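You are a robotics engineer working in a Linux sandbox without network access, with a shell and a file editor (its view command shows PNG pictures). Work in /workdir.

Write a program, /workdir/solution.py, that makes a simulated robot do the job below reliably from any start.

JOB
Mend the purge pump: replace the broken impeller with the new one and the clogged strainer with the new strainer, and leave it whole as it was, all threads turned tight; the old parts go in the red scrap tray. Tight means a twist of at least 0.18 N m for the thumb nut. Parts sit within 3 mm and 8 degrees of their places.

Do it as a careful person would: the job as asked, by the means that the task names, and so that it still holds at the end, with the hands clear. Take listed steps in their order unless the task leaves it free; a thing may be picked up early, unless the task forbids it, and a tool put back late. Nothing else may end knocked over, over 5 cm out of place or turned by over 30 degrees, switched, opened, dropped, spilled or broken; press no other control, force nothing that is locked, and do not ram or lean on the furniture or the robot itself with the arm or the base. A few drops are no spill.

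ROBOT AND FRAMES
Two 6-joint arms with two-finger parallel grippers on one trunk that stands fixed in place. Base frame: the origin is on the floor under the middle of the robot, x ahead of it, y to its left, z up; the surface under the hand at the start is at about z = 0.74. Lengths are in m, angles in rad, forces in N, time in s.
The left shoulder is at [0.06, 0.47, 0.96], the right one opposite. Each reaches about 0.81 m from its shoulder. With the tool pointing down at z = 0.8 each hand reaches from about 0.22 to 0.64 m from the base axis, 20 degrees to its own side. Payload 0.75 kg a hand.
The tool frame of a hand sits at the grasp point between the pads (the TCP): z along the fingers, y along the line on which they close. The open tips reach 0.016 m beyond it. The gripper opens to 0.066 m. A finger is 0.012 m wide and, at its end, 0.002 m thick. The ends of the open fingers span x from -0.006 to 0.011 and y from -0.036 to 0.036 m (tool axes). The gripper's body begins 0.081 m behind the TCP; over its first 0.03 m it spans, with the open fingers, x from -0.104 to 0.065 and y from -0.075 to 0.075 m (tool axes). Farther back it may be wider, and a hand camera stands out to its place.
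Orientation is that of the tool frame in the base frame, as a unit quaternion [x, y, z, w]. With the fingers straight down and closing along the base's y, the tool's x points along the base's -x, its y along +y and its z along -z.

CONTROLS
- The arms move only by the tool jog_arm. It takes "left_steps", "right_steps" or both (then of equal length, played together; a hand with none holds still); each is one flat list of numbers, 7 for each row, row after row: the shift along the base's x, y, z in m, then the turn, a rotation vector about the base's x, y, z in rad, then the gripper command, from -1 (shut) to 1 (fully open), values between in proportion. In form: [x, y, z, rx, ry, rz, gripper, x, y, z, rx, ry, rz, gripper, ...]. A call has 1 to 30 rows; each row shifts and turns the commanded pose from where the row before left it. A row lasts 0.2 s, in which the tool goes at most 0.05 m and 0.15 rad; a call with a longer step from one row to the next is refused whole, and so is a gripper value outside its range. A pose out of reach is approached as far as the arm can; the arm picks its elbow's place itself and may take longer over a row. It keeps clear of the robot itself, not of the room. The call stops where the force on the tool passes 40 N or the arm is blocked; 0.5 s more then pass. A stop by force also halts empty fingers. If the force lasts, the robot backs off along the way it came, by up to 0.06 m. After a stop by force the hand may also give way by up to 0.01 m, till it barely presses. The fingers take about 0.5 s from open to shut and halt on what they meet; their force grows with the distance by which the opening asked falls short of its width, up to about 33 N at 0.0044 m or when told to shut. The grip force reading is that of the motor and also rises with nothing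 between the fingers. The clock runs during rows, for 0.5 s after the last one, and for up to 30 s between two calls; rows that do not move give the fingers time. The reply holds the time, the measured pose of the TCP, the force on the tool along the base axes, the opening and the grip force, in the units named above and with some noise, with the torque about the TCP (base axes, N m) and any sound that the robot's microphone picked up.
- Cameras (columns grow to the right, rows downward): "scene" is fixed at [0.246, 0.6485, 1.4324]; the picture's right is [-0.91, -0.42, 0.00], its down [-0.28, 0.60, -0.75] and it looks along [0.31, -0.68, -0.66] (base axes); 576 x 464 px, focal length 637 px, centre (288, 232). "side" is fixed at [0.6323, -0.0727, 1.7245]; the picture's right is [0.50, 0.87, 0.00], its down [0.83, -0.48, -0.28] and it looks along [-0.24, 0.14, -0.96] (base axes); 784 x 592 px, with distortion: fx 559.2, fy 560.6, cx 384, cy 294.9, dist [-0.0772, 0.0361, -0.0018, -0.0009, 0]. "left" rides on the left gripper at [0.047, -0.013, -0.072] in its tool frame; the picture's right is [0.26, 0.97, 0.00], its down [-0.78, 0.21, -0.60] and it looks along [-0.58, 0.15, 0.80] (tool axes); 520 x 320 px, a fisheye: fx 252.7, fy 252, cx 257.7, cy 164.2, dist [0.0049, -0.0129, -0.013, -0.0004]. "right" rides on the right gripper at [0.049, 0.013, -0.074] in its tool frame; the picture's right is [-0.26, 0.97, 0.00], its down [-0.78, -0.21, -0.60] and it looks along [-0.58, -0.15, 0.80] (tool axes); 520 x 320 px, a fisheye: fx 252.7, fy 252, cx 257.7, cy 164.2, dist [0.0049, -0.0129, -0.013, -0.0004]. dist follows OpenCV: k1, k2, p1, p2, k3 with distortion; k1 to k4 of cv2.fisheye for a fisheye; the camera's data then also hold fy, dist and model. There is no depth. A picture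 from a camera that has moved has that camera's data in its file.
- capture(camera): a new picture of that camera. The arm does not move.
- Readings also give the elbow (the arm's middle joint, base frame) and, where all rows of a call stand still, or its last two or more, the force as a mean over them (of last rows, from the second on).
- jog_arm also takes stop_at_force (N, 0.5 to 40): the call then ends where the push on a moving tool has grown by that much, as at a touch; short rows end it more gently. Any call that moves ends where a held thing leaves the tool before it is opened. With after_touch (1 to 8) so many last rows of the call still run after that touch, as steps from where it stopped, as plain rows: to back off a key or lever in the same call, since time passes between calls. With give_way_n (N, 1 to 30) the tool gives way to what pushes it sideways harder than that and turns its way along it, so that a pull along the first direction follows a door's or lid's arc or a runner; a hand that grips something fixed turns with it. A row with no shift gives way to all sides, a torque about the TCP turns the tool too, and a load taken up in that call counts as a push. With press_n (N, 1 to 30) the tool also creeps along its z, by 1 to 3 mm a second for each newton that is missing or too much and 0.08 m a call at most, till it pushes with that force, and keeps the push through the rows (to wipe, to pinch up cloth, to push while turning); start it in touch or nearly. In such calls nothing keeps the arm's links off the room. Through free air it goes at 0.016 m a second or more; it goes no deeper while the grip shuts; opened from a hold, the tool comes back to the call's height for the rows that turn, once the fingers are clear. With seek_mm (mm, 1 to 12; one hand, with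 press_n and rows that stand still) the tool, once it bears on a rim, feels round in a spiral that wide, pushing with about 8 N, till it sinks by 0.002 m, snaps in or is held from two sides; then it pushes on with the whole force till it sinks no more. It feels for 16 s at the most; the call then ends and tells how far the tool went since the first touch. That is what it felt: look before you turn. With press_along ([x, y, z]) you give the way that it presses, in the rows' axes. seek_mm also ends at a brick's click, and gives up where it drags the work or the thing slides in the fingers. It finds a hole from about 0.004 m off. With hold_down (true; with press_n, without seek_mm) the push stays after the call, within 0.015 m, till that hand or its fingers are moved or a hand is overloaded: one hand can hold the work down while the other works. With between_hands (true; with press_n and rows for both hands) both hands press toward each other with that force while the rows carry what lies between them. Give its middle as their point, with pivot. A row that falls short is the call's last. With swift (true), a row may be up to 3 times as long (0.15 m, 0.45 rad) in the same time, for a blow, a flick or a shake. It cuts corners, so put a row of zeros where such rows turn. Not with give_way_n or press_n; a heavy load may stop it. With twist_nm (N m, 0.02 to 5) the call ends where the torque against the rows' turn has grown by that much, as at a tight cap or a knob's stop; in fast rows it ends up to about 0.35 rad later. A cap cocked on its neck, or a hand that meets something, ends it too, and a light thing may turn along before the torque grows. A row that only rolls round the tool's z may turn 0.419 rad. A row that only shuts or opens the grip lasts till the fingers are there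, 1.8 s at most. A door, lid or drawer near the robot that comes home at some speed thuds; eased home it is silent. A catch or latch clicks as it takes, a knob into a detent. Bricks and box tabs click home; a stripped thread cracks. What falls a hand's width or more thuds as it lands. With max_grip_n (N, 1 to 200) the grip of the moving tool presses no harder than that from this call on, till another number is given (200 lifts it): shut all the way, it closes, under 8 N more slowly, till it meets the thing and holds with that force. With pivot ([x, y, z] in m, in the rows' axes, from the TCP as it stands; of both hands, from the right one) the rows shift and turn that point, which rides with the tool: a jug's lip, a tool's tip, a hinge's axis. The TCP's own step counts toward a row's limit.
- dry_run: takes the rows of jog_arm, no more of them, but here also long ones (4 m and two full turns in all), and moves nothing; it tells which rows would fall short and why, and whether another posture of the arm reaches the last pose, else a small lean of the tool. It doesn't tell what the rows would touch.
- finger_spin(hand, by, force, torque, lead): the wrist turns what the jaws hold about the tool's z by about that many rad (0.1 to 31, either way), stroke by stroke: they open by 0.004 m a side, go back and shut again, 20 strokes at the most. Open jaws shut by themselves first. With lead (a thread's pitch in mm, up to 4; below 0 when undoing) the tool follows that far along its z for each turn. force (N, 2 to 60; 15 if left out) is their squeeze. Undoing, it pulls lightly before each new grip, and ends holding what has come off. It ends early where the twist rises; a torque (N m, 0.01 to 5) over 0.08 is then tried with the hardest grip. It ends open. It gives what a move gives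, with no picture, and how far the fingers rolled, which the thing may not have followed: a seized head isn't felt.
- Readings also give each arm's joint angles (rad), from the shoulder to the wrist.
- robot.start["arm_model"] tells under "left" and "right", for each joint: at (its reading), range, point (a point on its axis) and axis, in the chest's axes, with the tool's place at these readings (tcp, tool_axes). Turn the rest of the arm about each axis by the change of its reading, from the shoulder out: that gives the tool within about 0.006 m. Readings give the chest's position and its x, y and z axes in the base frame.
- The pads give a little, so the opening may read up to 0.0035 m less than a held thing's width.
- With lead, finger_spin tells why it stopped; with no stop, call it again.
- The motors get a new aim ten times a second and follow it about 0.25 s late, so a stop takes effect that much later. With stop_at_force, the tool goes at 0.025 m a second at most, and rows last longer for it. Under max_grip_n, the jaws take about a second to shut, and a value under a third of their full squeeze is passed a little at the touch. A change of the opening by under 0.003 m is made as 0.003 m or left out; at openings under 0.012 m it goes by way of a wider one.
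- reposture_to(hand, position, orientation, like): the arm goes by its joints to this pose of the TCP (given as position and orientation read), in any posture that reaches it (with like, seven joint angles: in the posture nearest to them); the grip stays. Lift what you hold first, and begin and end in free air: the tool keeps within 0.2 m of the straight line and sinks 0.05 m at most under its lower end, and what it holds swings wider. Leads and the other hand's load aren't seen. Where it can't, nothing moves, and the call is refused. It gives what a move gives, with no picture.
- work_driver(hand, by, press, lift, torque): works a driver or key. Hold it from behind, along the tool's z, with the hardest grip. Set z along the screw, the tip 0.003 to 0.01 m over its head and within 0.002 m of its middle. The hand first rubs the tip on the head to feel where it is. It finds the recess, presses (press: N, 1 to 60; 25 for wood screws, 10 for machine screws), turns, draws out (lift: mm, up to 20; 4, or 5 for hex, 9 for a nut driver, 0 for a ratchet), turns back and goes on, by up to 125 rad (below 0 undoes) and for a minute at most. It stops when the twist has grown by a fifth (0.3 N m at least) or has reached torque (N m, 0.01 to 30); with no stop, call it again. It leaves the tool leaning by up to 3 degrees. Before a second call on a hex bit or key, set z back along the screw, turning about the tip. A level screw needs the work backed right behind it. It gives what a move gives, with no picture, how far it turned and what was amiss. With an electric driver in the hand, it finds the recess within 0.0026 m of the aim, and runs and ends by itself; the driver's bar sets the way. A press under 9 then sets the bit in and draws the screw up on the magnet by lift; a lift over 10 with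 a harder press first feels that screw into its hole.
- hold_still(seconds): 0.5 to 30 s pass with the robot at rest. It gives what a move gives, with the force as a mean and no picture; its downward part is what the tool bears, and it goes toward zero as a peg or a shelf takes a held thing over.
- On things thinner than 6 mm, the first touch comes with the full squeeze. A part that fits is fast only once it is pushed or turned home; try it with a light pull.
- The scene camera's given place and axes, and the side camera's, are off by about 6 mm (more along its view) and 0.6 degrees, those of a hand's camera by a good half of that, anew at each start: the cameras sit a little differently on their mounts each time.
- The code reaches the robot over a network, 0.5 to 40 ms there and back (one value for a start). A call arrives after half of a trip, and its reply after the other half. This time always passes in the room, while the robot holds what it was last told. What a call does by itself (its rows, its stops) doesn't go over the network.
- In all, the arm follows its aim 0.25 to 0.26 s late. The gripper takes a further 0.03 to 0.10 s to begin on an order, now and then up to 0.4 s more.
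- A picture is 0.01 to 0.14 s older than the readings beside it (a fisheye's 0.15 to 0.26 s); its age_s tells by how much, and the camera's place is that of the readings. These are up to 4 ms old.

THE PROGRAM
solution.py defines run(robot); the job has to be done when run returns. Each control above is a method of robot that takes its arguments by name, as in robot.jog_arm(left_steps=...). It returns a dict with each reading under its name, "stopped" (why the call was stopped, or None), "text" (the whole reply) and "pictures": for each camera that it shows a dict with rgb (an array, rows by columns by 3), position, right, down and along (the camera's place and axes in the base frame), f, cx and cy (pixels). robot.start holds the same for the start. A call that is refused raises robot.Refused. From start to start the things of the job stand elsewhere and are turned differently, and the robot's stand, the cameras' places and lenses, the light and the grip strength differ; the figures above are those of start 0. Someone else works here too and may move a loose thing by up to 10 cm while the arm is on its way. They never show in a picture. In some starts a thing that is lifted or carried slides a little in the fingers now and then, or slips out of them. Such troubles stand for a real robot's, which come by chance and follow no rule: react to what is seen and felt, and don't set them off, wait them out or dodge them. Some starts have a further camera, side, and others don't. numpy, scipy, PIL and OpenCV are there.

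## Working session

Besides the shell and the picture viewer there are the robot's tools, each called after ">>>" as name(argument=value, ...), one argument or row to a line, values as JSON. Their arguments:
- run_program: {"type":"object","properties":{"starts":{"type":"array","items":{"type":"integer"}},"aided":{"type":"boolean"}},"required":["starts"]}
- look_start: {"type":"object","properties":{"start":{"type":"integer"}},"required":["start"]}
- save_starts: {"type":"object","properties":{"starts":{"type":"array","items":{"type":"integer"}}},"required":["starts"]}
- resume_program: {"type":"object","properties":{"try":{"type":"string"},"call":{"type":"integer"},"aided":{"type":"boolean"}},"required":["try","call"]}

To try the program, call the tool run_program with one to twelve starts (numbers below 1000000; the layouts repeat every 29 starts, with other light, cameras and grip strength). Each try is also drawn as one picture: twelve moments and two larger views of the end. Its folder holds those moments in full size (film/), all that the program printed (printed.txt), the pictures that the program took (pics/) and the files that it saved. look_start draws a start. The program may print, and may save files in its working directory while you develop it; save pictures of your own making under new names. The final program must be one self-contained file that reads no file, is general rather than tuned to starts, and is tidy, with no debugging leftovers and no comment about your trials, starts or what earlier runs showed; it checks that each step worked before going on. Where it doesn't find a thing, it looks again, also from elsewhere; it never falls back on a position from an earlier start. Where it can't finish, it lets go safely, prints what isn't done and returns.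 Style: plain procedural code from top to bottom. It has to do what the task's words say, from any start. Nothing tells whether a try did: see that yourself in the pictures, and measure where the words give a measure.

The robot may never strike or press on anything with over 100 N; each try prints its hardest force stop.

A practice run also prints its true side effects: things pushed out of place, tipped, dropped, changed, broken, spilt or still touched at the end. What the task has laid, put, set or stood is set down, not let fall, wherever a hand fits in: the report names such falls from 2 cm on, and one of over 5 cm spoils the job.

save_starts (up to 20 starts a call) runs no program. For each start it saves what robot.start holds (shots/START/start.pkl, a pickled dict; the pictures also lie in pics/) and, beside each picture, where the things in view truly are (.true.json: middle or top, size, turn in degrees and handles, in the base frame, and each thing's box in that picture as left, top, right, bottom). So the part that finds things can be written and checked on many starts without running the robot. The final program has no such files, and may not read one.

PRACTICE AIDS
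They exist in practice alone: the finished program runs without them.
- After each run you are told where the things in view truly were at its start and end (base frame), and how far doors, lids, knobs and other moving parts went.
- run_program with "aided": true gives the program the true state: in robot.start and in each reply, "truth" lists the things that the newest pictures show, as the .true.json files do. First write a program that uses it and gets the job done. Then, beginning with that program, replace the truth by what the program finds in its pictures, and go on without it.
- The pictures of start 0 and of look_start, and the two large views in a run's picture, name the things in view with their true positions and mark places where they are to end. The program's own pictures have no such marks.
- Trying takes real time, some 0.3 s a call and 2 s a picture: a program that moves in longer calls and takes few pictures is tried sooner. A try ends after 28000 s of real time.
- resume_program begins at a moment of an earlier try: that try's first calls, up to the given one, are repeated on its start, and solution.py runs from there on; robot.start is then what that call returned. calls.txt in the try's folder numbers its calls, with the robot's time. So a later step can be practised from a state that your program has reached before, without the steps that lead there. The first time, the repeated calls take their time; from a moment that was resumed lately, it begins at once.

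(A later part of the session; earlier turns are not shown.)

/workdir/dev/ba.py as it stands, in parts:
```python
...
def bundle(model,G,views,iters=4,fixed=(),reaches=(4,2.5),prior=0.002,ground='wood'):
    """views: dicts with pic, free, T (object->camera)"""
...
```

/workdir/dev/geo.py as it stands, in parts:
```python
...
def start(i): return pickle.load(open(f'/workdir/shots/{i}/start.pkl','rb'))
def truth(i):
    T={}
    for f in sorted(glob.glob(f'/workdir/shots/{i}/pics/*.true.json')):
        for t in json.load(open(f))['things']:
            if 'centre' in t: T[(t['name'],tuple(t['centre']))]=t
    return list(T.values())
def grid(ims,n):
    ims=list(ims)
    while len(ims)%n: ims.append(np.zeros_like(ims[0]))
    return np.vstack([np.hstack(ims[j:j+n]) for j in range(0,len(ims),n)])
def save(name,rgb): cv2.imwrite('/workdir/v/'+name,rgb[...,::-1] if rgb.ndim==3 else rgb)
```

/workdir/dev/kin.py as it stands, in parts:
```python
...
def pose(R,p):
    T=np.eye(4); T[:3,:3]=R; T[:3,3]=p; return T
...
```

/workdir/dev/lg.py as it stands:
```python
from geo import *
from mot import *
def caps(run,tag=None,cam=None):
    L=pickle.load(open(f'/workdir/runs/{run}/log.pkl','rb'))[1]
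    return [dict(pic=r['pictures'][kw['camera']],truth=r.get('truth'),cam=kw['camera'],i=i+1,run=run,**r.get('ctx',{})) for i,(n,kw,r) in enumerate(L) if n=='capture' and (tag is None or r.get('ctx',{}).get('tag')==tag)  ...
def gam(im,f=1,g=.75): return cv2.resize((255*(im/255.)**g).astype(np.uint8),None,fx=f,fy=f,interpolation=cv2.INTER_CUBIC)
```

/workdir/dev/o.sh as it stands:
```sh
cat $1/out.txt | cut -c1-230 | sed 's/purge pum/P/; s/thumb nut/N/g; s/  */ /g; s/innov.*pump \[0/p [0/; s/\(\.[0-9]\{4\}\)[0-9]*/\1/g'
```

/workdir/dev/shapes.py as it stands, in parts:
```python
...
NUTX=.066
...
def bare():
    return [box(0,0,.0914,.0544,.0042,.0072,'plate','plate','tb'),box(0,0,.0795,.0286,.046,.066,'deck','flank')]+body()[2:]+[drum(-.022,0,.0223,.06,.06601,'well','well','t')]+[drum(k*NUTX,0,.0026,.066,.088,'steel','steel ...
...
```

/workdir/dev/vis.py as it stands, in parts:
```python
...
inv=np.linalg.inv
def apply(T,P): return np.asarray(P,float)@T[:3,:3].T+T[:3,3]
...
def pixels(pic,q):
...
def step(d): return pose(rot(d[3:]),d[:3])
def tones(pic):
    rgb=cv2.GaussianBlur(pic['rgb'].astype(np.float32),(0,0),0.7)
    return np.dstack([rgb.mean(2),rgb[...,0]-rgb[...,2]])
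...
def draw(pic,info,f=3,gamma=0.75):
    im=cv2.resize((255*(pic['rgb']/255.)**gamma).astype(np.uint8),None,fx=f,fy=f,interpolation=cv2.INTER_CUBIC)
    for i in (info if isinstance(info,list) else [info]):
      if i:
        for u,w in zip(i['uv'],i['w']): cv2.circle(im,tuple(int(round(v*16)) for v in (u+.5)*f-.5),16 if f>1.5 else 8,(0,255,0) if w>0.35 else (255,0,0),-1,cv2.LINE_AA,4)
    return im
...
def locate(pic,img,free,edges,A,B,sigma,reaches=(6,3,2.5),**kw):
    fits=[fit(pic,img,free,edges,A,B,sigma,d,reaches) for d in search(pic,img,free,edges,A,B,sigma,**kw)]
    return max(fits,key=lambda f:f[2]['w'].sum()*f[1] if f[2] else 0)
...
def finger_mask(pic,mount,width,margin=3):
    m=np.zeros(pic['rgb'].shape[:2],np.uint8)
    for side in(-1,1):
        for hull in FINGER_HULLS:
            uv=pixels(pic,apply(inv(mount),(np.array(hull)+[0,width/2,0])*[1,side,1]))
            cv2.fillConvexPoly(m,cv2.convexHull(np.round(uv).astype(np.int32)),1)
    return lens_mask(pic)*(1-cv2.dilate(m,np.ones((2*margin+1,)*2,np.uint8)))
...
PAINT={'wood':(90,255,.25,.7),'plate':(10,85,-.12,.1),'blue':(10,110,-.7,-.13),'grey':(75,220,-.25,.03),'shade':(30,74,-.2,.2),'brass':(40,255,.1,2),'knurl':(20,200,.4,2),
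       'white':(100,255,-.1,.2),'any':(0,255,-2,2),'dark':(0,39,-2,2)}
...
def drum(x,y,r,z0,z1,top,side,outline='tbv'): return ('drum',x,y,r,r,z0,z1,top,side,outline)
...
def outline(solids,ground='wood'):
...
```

```bash
cd /workdir; ls runs | tail -2; sh dev/o.sh runs/011*
```

```text
010_start8
011_start0
 3 down 374.4 tool [-173.4, 239.4, 29.0] q5 -0.991 defl [ 2 8 -3 0 -5 5] w 0.0263 33.0 F [-5.2, 2.3, 12.6] M -0.1 
 T [('pump cove', [0.512, 0.239, 0.766], -175.0, 5)]
lean 0.1562 0.5786
look 19 right score 0.67 p [0.3619, 0.0076] -71.33 tool in pump [-23.0, 0.9, 113.9]
settle 2 [-0.1, -0.3, -5.6, 0.7, 6.6, -8.7] [-0.3, 0.9, 0.5, 13.2, 2.2, -0.7]
look 20 right score 0.58 p [0.3619, 0.0074] -71.18 tool in pump [-21.7, 0.4, 85.7]
settle 2 [0.1, 1.6, 2.7, 33.1, -8.8, -4.4] [0.3, 0.3, 0.7, 6.2, 2.6, -3.5]
 19 grip 393.4 tool [-22.6, 0.4, 88.2] q5 0.021 defl [ -2 -24 -2 5 -6 0] w 0.0129 32.7 F [-1.6, -2.5, -0.1] M -0.03 
 20 pull 394.5 tool [-21.9, 0.7, 90.7] q5 0.019 defl [ 0 -46 1 4 -5 2] w 0.0129 33.0 F [0.7, 1.6, -3.6] M 0.03 
 T [('P', [0.362, 0.007, 0.793], -71.0, 0), ('broken im', [0.355, 0.027, 0.819], -71.0, 0)]
 22 pull 395.7 tool [-22.2, 0.4, 94.3] q5 0.017 defl [ -3 -45 3 7 -7 2] w 0.0129 33.6 F [0.8, 2.4, -4.3] M -0.01 
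 T [('P', [0.362, 0.007, 0.793], -71.0, 0), ('broken im', [0.355, 0.027, 0.823], -71.0, 1)]
 24 pull 396.9 tool [-22.3, 0.7, 97.7] q5 0.017 defl [ 0 -42 -4 1 3 0] w 0.0129 32.6 F [3.2, 4.7, -4.0] M 0.0 
 T [('P', [0.362, 0.007, 0.793], -71.0, 0), ('broken im', [0.355, 0.027, 0.827], -71.0, 1)]
 26 pull 398.1 tool [-22.1, 0.5, 101.1] q5 0.017 defl [ 0 -41 -6 0 2 0] w 0.0129 32.5 F [1.2, 4.3, -5.1] M 0.01 
 T [('P', [0.362, 0.007, 0.793], -71.0, 0), ('broken im', [0.355, 0.027, 0.829], -71.0, 1)]
 28 pull 399.2 tool [-21.4, 0.3, 106.0] q5 0.017 defl [ 0 -39 -4 2 -3 0] w 0.0129 32.9 F [3.7, 6.5, -2.7] M -0.04 
 T [('P', [0.362, 0.007, 0.793], -71.0, 0), ('broken im', [0.355, 0.027, 0.835], -71.0, 1)]
 30 pull 400.4 tool [-20.7, -0.5, 109.3] q5 0.017 defl [ 0 -41 -6 0 -3 0] w 0.0129 32.8 F [1.8, 1.6, -4.4] M -0.01 
 T [('P', [0.362, 0.007, 0.793], -71.0, 0), ('broken im', [0.354, 0.025, 0.837], -71.0, 1)]
 37 tray 408.9 tool [169.6, 171.8, 40.7] q5 0.016 defl [-2 -1 -2 4 -4 1] w 0.0126 32.9 F [-6.7, -4.8, 7.1] M 0.0 
 T [('broken im', [0.58, -0.1, 0.766], -93.0, 0)]
lean 0.0097 0.5470
look 21 right score 0.64 p [0.3629, 0.0073] -71.34 tool in pump [26.4, 2.3, 113.3]
settle 2 [0.5, -0.4, -4.3, 0.6, 3.4, -5.7] [-0.4, 0.9, -1.6, 8.6, 6.2, -7.2]
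look 22 right score 0.61 p [0.3621, 0.0075] -71.32 tool in pump [28.5, 3.9, 90.4]
settle 3 [-1.6, 1.4, -1.4, 22.7, -3.5, -6.5] [0.1, 0.8, -1.4, 21.8, -6.4, -5.8]
 50 grip 424.0 tool [27.1, 2.2, 90.0] q5 0.021 defl [ 0 -19 -8 5 -3 -6] w 0.0224 33.0 F [-3.2, -5.4, -0.5] M 0.03 
 51 pull 425.1 tool [27.7, 1.2, 93.4] q5 0.017 defl [ -2 -43 -4 5 -3 4] w 0.0224 32.7 F [1.7, 0.9, -3.9] M 0.0 
 T [('P', [0.362, 0.007, 0.793], -71.0, 0), ('clogged s', [0.371, -0.021, 0.821], -70.0, 1)]
 53 pull 426.3 tool [27.3, 1.8, 97.3] q5 0.017 defl [ 0 -42 -4 0 5 0] w 0.0224 32.7 F [1.5, 4.2, -4.0] M 0.01 
 T [('P', [0.362, 0.007, 0.793], -71.0, 0), ('clogged s', [0.371, -0.021, 0.825], -70.0, 1)]
 55 pull 427.5 tool [28.1, 0.6, 100.9] q5 0.017 defl [ 0 -43 -3 0 -6 0] w 0.0224 32.9 F [1.5, 1.4, -4.9] M -0.01 
 T [('P', [0.362, 0.007, 0.793], -71.0, 0), ('clogged s', [0.37, -0.022, 0.828], -70.0, 1)]
 57 pull 428.7 tool [28.2, 0.6, 108.3] q5 0.017 defl [ 0 -32 -11 0 5 0] w 0.0224 33.5 F [7.3, 10.8, -1.7] M -0.02 
 T [('P', [0.362, 0.007, 0.793], -71.0, 0), ('clogged s', [0.37, -0.022, 0.836], -70.0, 1)]
 59 pull 429.9 tool [28.7, 1.2, 114.1] q5 0.017 defl [ 0 -40 -1 4 -3 0] w 0.0224 33.6 F [6.0, 10.0, -1.4] M -0.04 
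 T [('P', [0.362, 0.007, 0.793], -71.0, 0), ('clogged s', [0.371, -0.022, 0.842], -70.0, 1)]
 61 pull 431.0 tool [29.4, 0.3, 118.0] q5 0.017 defl [ 0 -41 -6 0 -2 0] w 0.0224 33.3 F [2.4, 2.5, -3.8] M -0.03 
 T [('P', [0.362, 0.007, 0.793], -71.0, 0), ('clogged s', [0.37, -0.023, 0.846], -70.0, 1)]
 68 tray 439.4 tool [175.7, 127.1, 42.8] q5 0.021 defl [ 0 4 -6 2 -3 0] w 0.0224 33.4 F [-1.7, -1.5, 6.3] M 0.0 
 T [('broken im', [0.581, -0.099, 0.766], -93.0, 0), ('clogged s', [0.539, -0.121, 0.767], -88.0, 0)]
MARK empty 354
MARK parts 390
real 282.2370
```

```bash
cd /workdir/dev; cat > /tmp/a.py <<'E'
import sys; sys.path.insert(0,'/workdir/dev')
from lg import *
def crop(c,P,s=70,f=3):
    T=inv(c['tool']@c['mount']); u,v=pixels(c['pic'],apply(T,P)); im=cv2.getRectSubPix(c['pic']['rgb'],(2*s,2*s),(round(u),round(v))); return gam(im,f,.8)
r='011_start0'; E=caps(r,'empty'); print(len(E))
ims=[crop(E[i],apply(E[i]['pump'],[x,0,.066])) for i,x in((2,0),(5,-.01),(6,-.022),(10,-.01))]
I=caps(r,'old i'); S=caps(r,'old s')
ims+=[crop(c,apply(c['tool'],[0.003,0,.025])) for c in (I[0],I[5],S[0],S[5])]
for n in('new impeller','new strainer'):
    C=caps(r,n); P=[t for t in C[0]['truth'] if t['name']==n][0]['centre']
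    ims+=[crop(C[i],P,42,5) for i in(2,3,4,6)]
save('a.png',grid(ims,4))
E
python /tmp/a.py
```

```text
11
```

View /workdir/v/a.png

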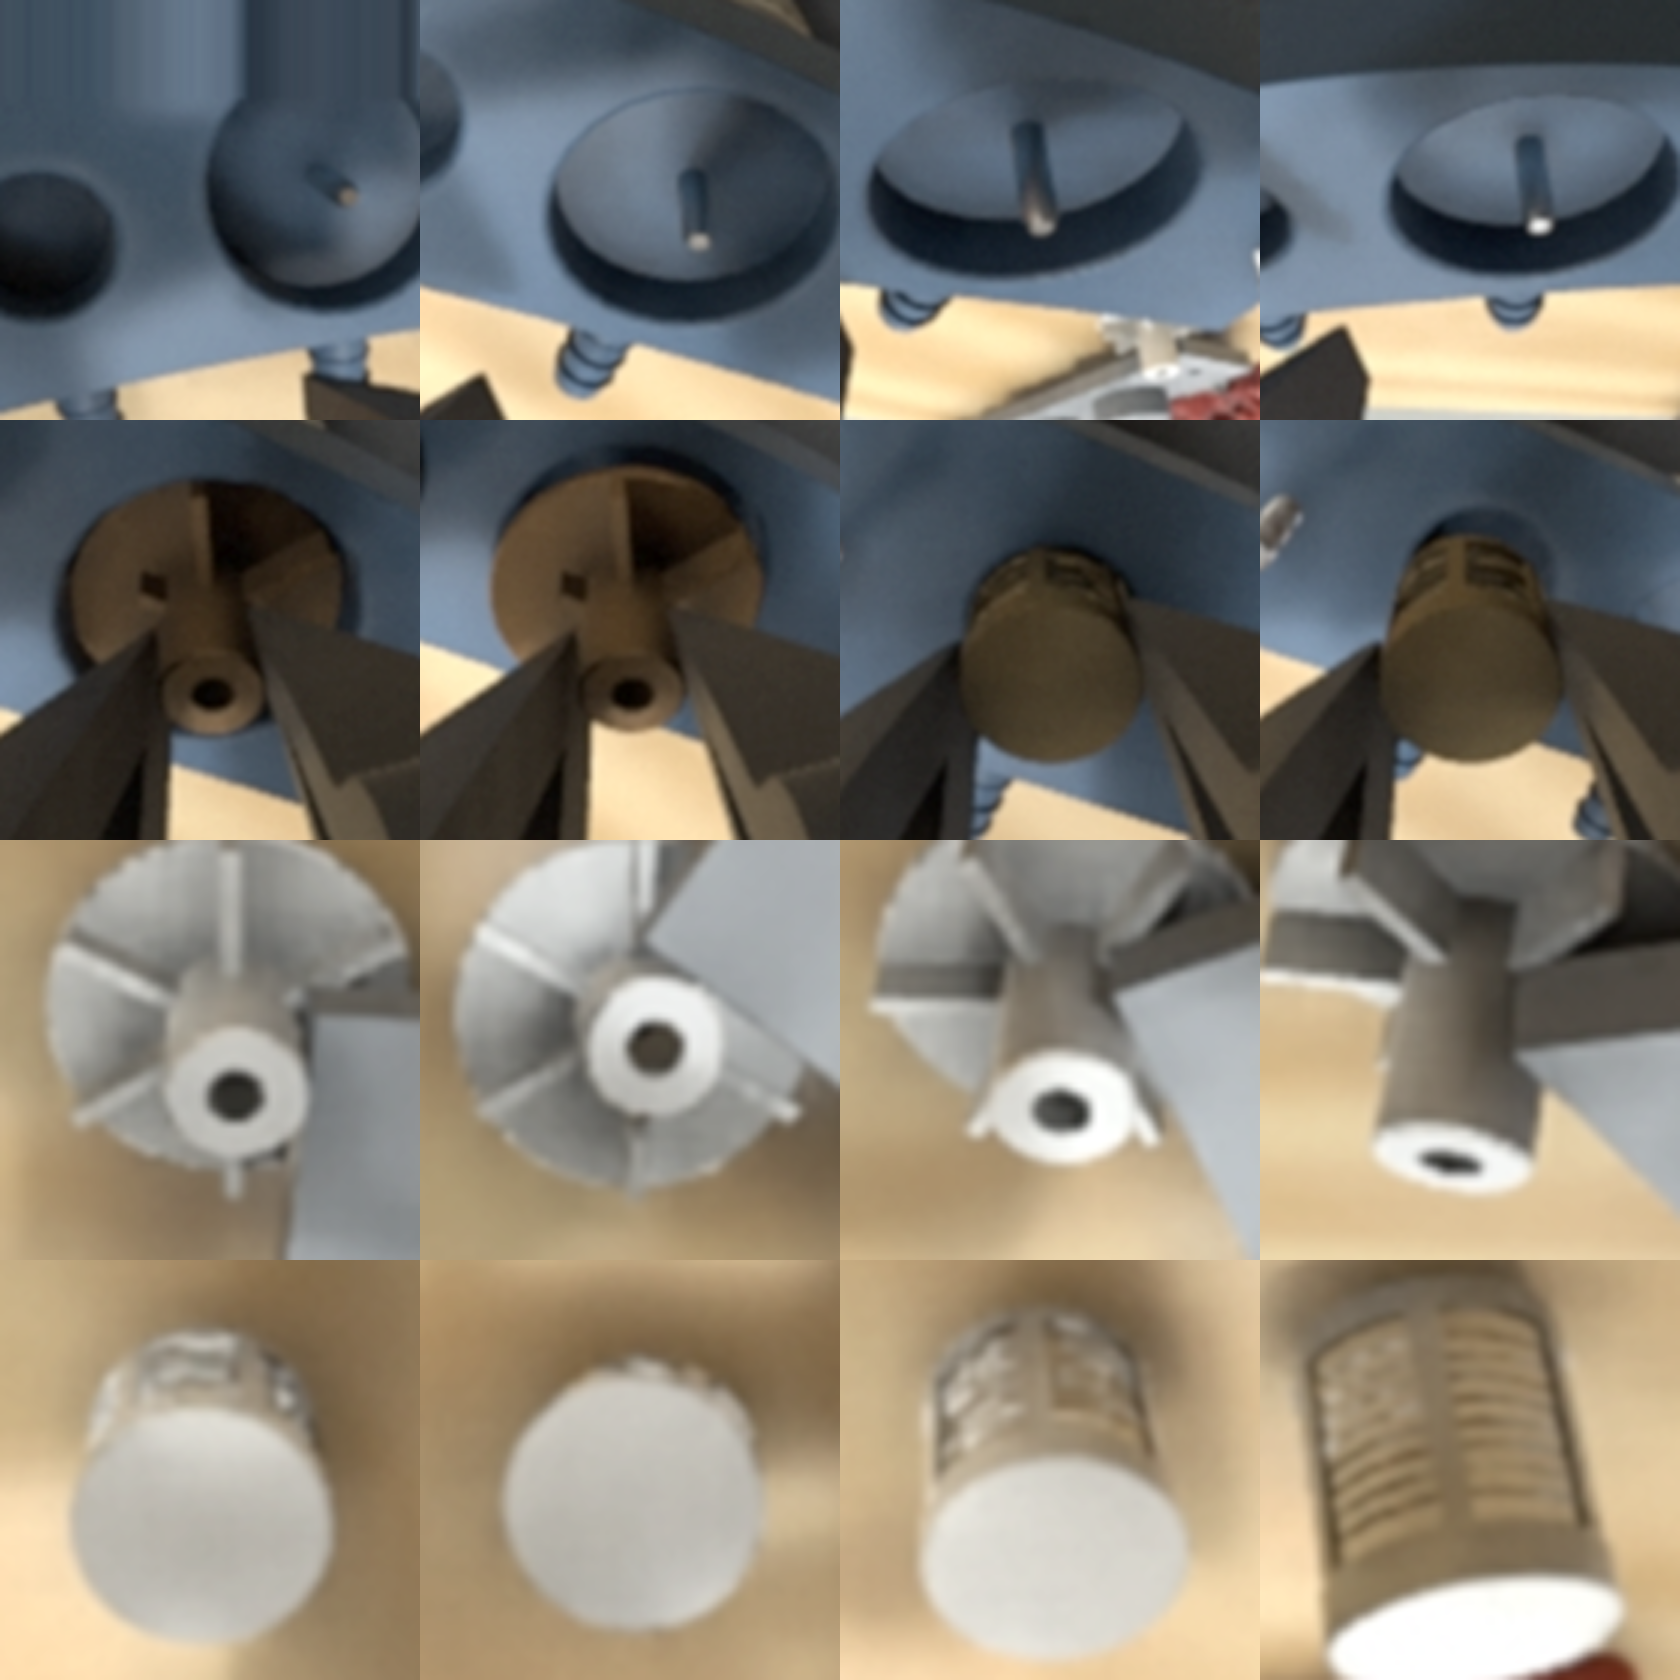

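```bash
cd /workdir/dev; cat > m2.py <<'E'
from lg import *
from ba import bundle
from shapes import *
r='011_start0'
def tri(V,P):
    pass
G=dict(wx=.029,wr=.013,w1x=-.022,w1=.0223,sx=-.022,sr=.0015,sz=.072,tz=.088,tr=.0022)
def model(G):
    g=SimpleNamespace(**G)
    return bare()[:6]+[drum(g.w1x,0,g.w1,.06,.06601,'well','well','t'),drum(g.wx,0,g.wr,.06,.06601,'well','well','t'),drum(g.sx,0,g.sr,.066,g.sz,'white','dark','t')]+[drum(k*NUTX,0,g.tr,.066,g.tz,'white','dark','t') for k in(-1,1)]
V=[]
for c in caps(r,'empty','right'):
    p=c['pic']; free=finger_mask(p,c['fmount'],c['width']); A,B=inv(c['mount']),inv(c['tool'])@c['pump']
    d,sc,info=locate(p,tones(p),free,outline(model(G)),A,B,[.005]*3+[.02]*3); V.append(dict(pic=p,free=free,T=A@step(d)@B)); print(round(sc,2),end=' ')
G=bundle(model,G,V,iters=5)
def crop(v,P,s=70,f=3):
    u,w=pixels(v['pic'],apply(v['T'],P)); return cv2.getRectSubPix(draw(v['pic'],v['info'],f),(2*s*f,2*s*f),(u*f,w*f))
ims=[crop(V[i],[0,0,.066]) for i in(2,5,6,10)]
PAINT.update(white=(100,255,-.1,.2),ivory=(40,99,-.1,.6))
def imp(G):
    g=SimpleNamespace(**G); return [drum(0,0,g.r,0,g.t,'white','ivory','t'),drum(0,0,g.hr,g.t,g.h,'white','ivory','t'),drum(0,0,g.br,g.t,g.h+1e-5,'dark','dark','t')]
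def stra(G):
    g=SimpleNamespace(**G); return [drum(0,0,g.r,0,g.h,'white','ivory','tbv')]
for n,mod,G,fx in(('new impeller',imp,dict(r=.021,t=.002,hr=.007,h=.026,br=.0025),('r','h','t')),('new strainer',stra,dict(r=.012,h=.028),('h',))):
    V=[]
    for c in caps(r,n):
        if c['cam']=='side': continue
        P=np.array([t for t in c['truth'] if t['name']==n][0]['centre']); P[2]=.749
        p=c['pic']; free=finger_mask(p,c['fmount'],c['width']); A=inv(c['tool']@c['mount'])@pose(np.eye(3),P)
        d,sc,info=locate(p,tones(p),free,outline(mod(G)),A,np.eye(4),[.006,.006,.003,.01,.01,1e-6]); V.append(dict(pic=p,free=free,T=A@step(d),sigma=np.array([.005,.005,.002,.01,.01,1e-6]))); print(round(sc,2),np.round(d*1000,1),np.round(info['sd']*1000,1))
    bundle(mod,G,V,fixed=fx); ims+=[crop(V[i],[0,0,.012],42,5) for i in(1,2,4,5)]
save('a.png',cv2.resize(grid(ims,4),None,fx=.8,fy=.8,interpolation=cv2.INTER_AREA))
E
python m2.py
```

```text
0.75 0.69 0.69 0.67 0.7 0.61 0.54 0.59 0.73 0.68 0.59 score 0.690 rms 0.28 wx=29.12(0.08) wr=12.95(0.03) w1x=-21.49(0.08) w1=22.47(0.04) sx=-21.55(0.14) sr=1.48(0.08) sz=71.14(0.15) tz=88.49(0.09) tr=1.91(0.06)
0.56 [-0.1  2.3 -0.5 -2.  -1.  -0. ] [0.5 0.4 2.1 9.2 8.9 0. ]
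0.68 [ 0.   2.   0.6 -2.  -1.7  0. ] [0.4 0.3 1.2 8.3 8.  0. ]
0.64 [-0.7  2.3 -0.4 -0.9 -2.7 -0. ] [0.4 0.2 1.  8.2 7.7 0. ]
0.6 [-0.3  2.6 -0.6 -4.2 -2.5 -0. ] [0.2 0.3 1.1 8.3 7.9 0. ]
0.53 [-0.7  1.9 -1.5 -3.3 -1.5 -0. ] [0.6 0.4 0.9 8.1 8.9 0. ]
0.51 [-0.5 -0.5 -1.7 -0.9 -0.3 -0. ] [0.6 0.4 0.6 8.2 9.2 0. ]
0.54 [ 0.6  0.2 -2.3 -0.5 -1.2 -0. ] [0.5 0.4 0.3 8.6 9.2 0. ]
score 0.606 rms 0.29 hr=6.85(0.08) br=2.50(0.06)
0.77 [ 0.7  2.  -0.4  0.7 -1.6 -0. ] [0.5 0.4 2.  9.6 9.2 0. ]
0.67 [ 1.8  0.7 -1.6 -0.3 -1.7 -0. ] [0.4 0.3 1.2 8.6 8.7 0. ]
0.66 [ 1.2  0.6 -1.8  0.5 -4.5  0. ] [0.3 0.4 0.9 8.4 8.  0. ]
0.69 [ 1.2  1.2 -0.7  0.9  0.4  0. ] [0.3 0.3 1.1 9.  8.6 0. ]
0.61 [ 2.1  0.5 -1.5  0.  -4.5 -0. ] [0.6 0.4 0.8 8.4 8.4 0. ]
0.52 [ 2.4 -0.3 -0.2  2.5 -4.9 -0. ] [0.7 0.5 0.5 8.7 8.4 0. ]
0.42 [ 3.9  0.4  0.   2.  -4.4  0. ] [0.6 0.5 0.4 8.9 9.1 0. ]
score 0.677 rms 0.27 r=12.04(0.08)
```

View /workdir/v/a.png

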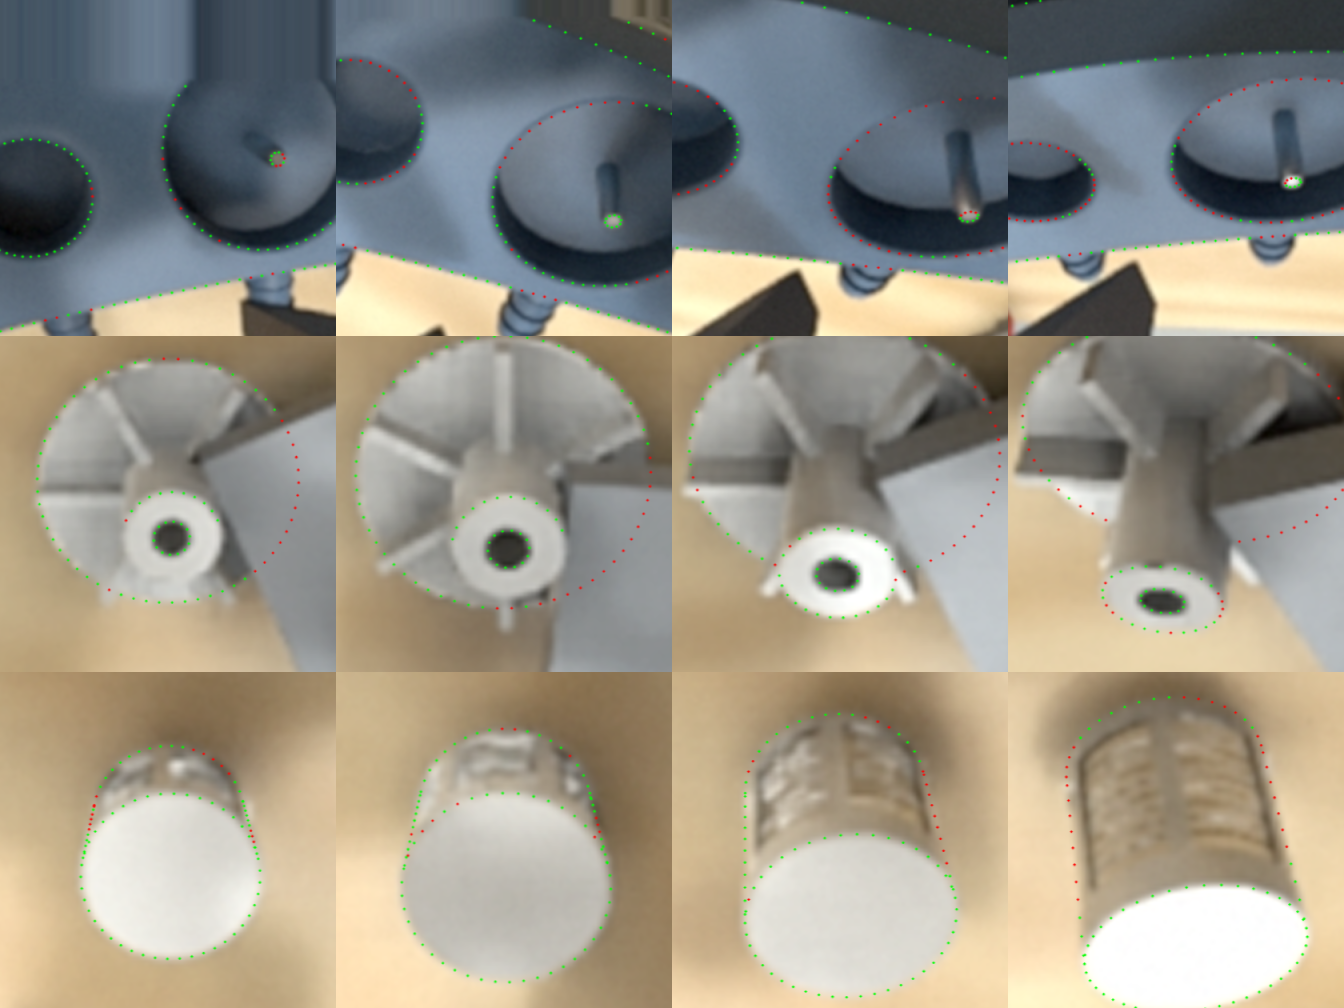

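```bash
cd /workdir/dev; cat > /tmp/a.py <<'E'
import sys; sys.path.insert(0,'/workdir/dev')
from lg import *
np.set_printoptions(precision=2,suppress=True,linewidth=200)
for cam in('scene','side'):
    P=np.array([np.r_[p['position'],p['along'],p['f'],p['rgb'].shape[:2]] for p in [start(i)['pictures'][cam] for i in range(29)]]); print(cam,P.min(0),P.max(0))
ims=[caps(r,None,'scene')[0]['pic']['rgb'] for r in('011_start0','009_start3','009_start14')]+[start(i)['pictures']['scene']['rgb'] for i in(8,16,27)]
save('a.png',grid([cv2.resize(i,(480,387),interpolation=cv2.INTER_AREA) for i in ims],3))
for i in range(29):
    T={t['name']:t for t in truth(i)}; print(i,*[(n.split()[-1],T[n]['centre'][:2],T[n]['yaw']) if n in T else None for n in('purge pump parts board','purge pump body','red scrap tray')],T['new impeller']['centre'][:2],T['new strainer']['centre'][:2])
E
python /tmp/a.py | sed "s/[][(),']//g"
```

```text
scene  -0.27  -1.03   1.34  -0.64  -0.82  -0.83 474.5  464.   576.     1.06   1.14   1.94   0.56   0.85  -0.52 637.4  464.   576.  
side  -0.48  -0.2    1.7   -0.32  -0.42  -0.99 472.9  592.   784.     0.74   0.69   2.14   0.59   0.33  -0.69 744.4  592.   784.  
0 board 0.43 -0.02 -90.0 body 0.377 0.006 -70.0 tray 0.557 -0.109 28.0 0.442 0.201 0.416 -0.16
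1 board 0.43 0.08 -90.0 body 0.417 0.065 -51.0 tray 0.5 -0.155 -90.0 0.467 0.254 0.413 0.226
2 board 0.43 -0.07 -90.0 body 0.349 -0.078 -76.0 tray 0.524 -0.115 88.0 0.485 0.022 0.371 0.106
3 board 0.43 0.03 -90.0 body 0.388 0.005 -72.0 tray 0.5 -0.205 -90.0 0.521 0.227 0.373 0.224
4 board 0.43 0.03 -90.0 body 0.397 -0.006 -97.0 tray 0.5 -0.205 -90.0 0.547 0.239 0.339 0.178
5 board 0.43 0.08 -90.0 body 0.398 0.094 -96.0 tray 0.5 -0.155 -90.0 0.541 0.189 0.38 0.256
6 board 0.43 -0.07 -90.0 body 0.447 -0.056 -99.0 tray 0.5 -0.305 -90.0 0.492 0.152 0.33 0.142
7 board 0.43 0.08 -90.0 body 0.438 0.047 -94.0 tray 0.5 -0.155 -90.0 0.568 0.121 0.412 0.285
8 board 0.48 0.03 -90.0 body 0.458 -0.02 -95.0 tray 0.55 -0.205 -90.0 0.622 0.1 0.429 0.226
9 board 0.48 -0.02 -90.0 body 0.442 -0.044 -76.0 tray 0.55 -0.255 -90.0 0.577 -0.013 0.436 0.181
10 board 0.43 0.03 -90.0 body 0.42 0.0 -83.0 tray 0.5 -0.205 -90.0 0.512 0.153 0.369 0.147
11 board 0.431 -0.02 -90.0 body 0.407 0.0 -71.0 tray 0.499 -0.256 -90.0 0.562 0.057 0.394 0.179
12 board 0.38 0.08 -90.0 body 0.424 0.036 -46.0 tray 0.45 -0.155 -90.0 0.51 0.279 0.293 0.079
13 board 0.43 0.03 -90.0 body 0.465 -0.025 -84.0 tray 0.5 -0.205 -90.0 0.525 0.12 0.389 0.152
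14 board 0.431 0.08 -89.0 body 0.375 0.033 -89.0 tray 0.503 -0.154 -89.0 0.5 0.053 0.359 0.212
15 board 0.48 -0.02 -90.0 body 0.445 -0.005 -81.0 tray 0.55 -0.255 -90.0 0.586 0.155 0.362 0.158
16 board 0.43 0.03 -90.0 body 0.406 0.012 -114.0 tray 0.5 -0.205 -90.0 0.572 0.018 0.372 0.196
17 board 0.43 -0.02 -90.0 body 0.446 -0.041 -86.0 tray 0.5 -0.255 -90.0 0.469 0.212 0.405 0.175
18 board 0.48 -0.02 -90.0 body 0.439 -0.06 -120.0 tray 0.55 -0.255 -90.0 0.534 0.21 0.471 0.106
19 board 0.38 -0.12 -90.0 body 0.316 -0.088 -80.0 tray 0.487 -0.066 92.0 0.476 0.102 0.36 0.045
20 board 0.53 0.03 -90.0 body 0.461 0.065 -89.0 tray 0.6 -0.205 -90.0 0.518 0.291 0.441 0.212
21 board 0.48 0.08 -90.0 body 0.471 0.042 -90.0 tray 0.55 -0.155 -90.0 0.617 0.235 0.457 0.173
22 board 0.43 0.03 -90.0 body 0.438 0.02 -92.0 tray 0.5 -0.205 -90.0 0.583 0.165 0.386 0.242
23 board 0.48 0.03 -90.0 body 0.475 0.04 -64.0 tray 0.55 -0.205 -90.0 0.586 0.265 0.383 0.194
24 board 0.426 0.03 -91.0 body 0.376 0.003 -52.0 tray 0.492 -0.207 -91.0 0.441 0.173 0.405 0.244
25 board 0.43 -0.02 -90.0 body 0.406 -0.014 -53.0 tray 0.5 -0.255 -90.0 0.569 0.058 0.413 0.174
26 board 0.417 0.028 -90.0 body 0.439 -0.008 -56.0 tray 0.486 -0.207 -90.0 0.572 0.111 0.352 0.161
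27 board 0.43 -0.07 -90.0 body 0.451 -0.107 -90.0 tray 0.5 -0.305 -90.0 0.553 0.118 0.391 0.154
28 board 0.43 0.03 -90.0 body 0.472 0.046 -74.0 tray 0.5 -0.205 -90.0 0.407 0.267 0.36 0.162
```

View /workdir/v/a.png

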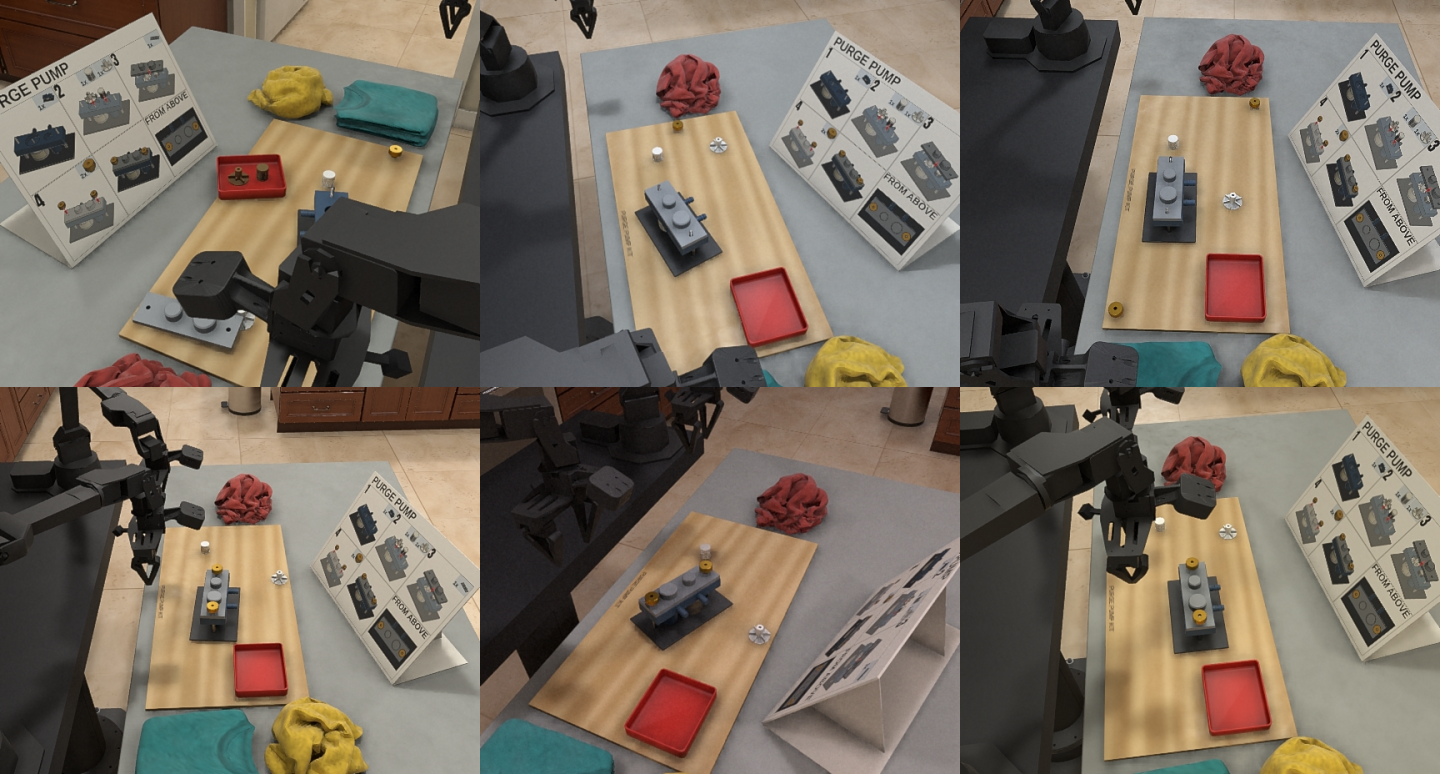

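>>> save_starts(
  starts=[29,30,31,32,33,34,35,36,37,38,39,40,41,42,43,44,45,46,47,58],
)

```text
shots/29: start.pkl, pics/000_scene.true.json, pics/000_right.true.json, pics/000_left.true.json, pics/000_side.true.json
shots/30: start.pkl, pics/000_scene.true.json, pics/000_right.true.json, pics/000_left.true.json, pics/000_side.true.json
shots/31: start.pkl, pics/000_scene.true.json, pics/000_right.true.json, pics/000_left.true.json, pics/000_side.true.json
shots/32: start.pkl, pics/000_scene.true.json, pics/000_right.true.json, pics/000_left.true.json, pics/000_side.true.json
shots/33: start.pkl, pics/000_scene.true.json, pics/000_right.true.json, pics/000_left.true.json, pics/000_side.true.json
shots/34: start.pkl, pics/000_scene.true.json, pics/000_right.true.json, pics/000_left.true.json, pics/000_side.true.json
shots/35: start.pkl, pics/000_scene.true.json, pics/000_right.true.json, pics/000_left.true.json, pics/000_side.true.json
shots/36: start.pkl, pics/000_scene.true.json, pics/000_right.true.json, pics/000_left.true.json, pics/000_side.true.json
shots/37: start.pkl, pics/000_scene.true.json, pics/000_right.true.json, pics/000_left.true.json, pics/000_side.true.json
shots/38: start.pkl, pics/000_scene.true.json, pics/000_right.true.json, pics/000_left.true.json, pics/000_side.true.json
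shots/39: start.pkl, pics/000_scene.true.json, pics/000_right.true.json, pics/000_left.true.json, pics/000_side.true.json
shots/40: start.pkl, pics/000_scene.true.json, pics/000_right.true.json, pics/000_left.true.json, pics/000_side.true.json
shots/41: start.pkl, pics/000_scene.true.json, pics/000_right.true.json, pics/000_left.true.json, pics/000_side.true.json
shots/42: start.pkl, pics/000_scene.true.json, pics/000_right.true.json, pics/000_left.true.json, pics/000_side.true.json
shots/43: start.pkl, pics/000_scene.true.json, pics/000_right.true.json, pics/000_left.true.json, pics/000_side.true.json
shots/44: start.pkl, pics/000_scene.true.json, pics/000_right.true.json, pics/000_left.true.json, pics/000_side.true.json
shots/45: start.pkl, pics/000_scene.true.json, pics/000_right.true.json, pics/000_left.true.json, pics/000_side.true.json
shots/46: start.pkl, pics/000_scene.true.json, pics/000_right.true.json, pics/000_left.true.json, pics/000_side.true.json
shots/47: start.pkl, pics/000_scene.true.json, pics/000_right.true.json, pics/000_left.true.json, pics/000_side.true.json
shots/58: start.pkl, pics/000_scene.true.json, pics/000_right.true.json, pics/000_left.true.json, pics/000_side.true.json
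```

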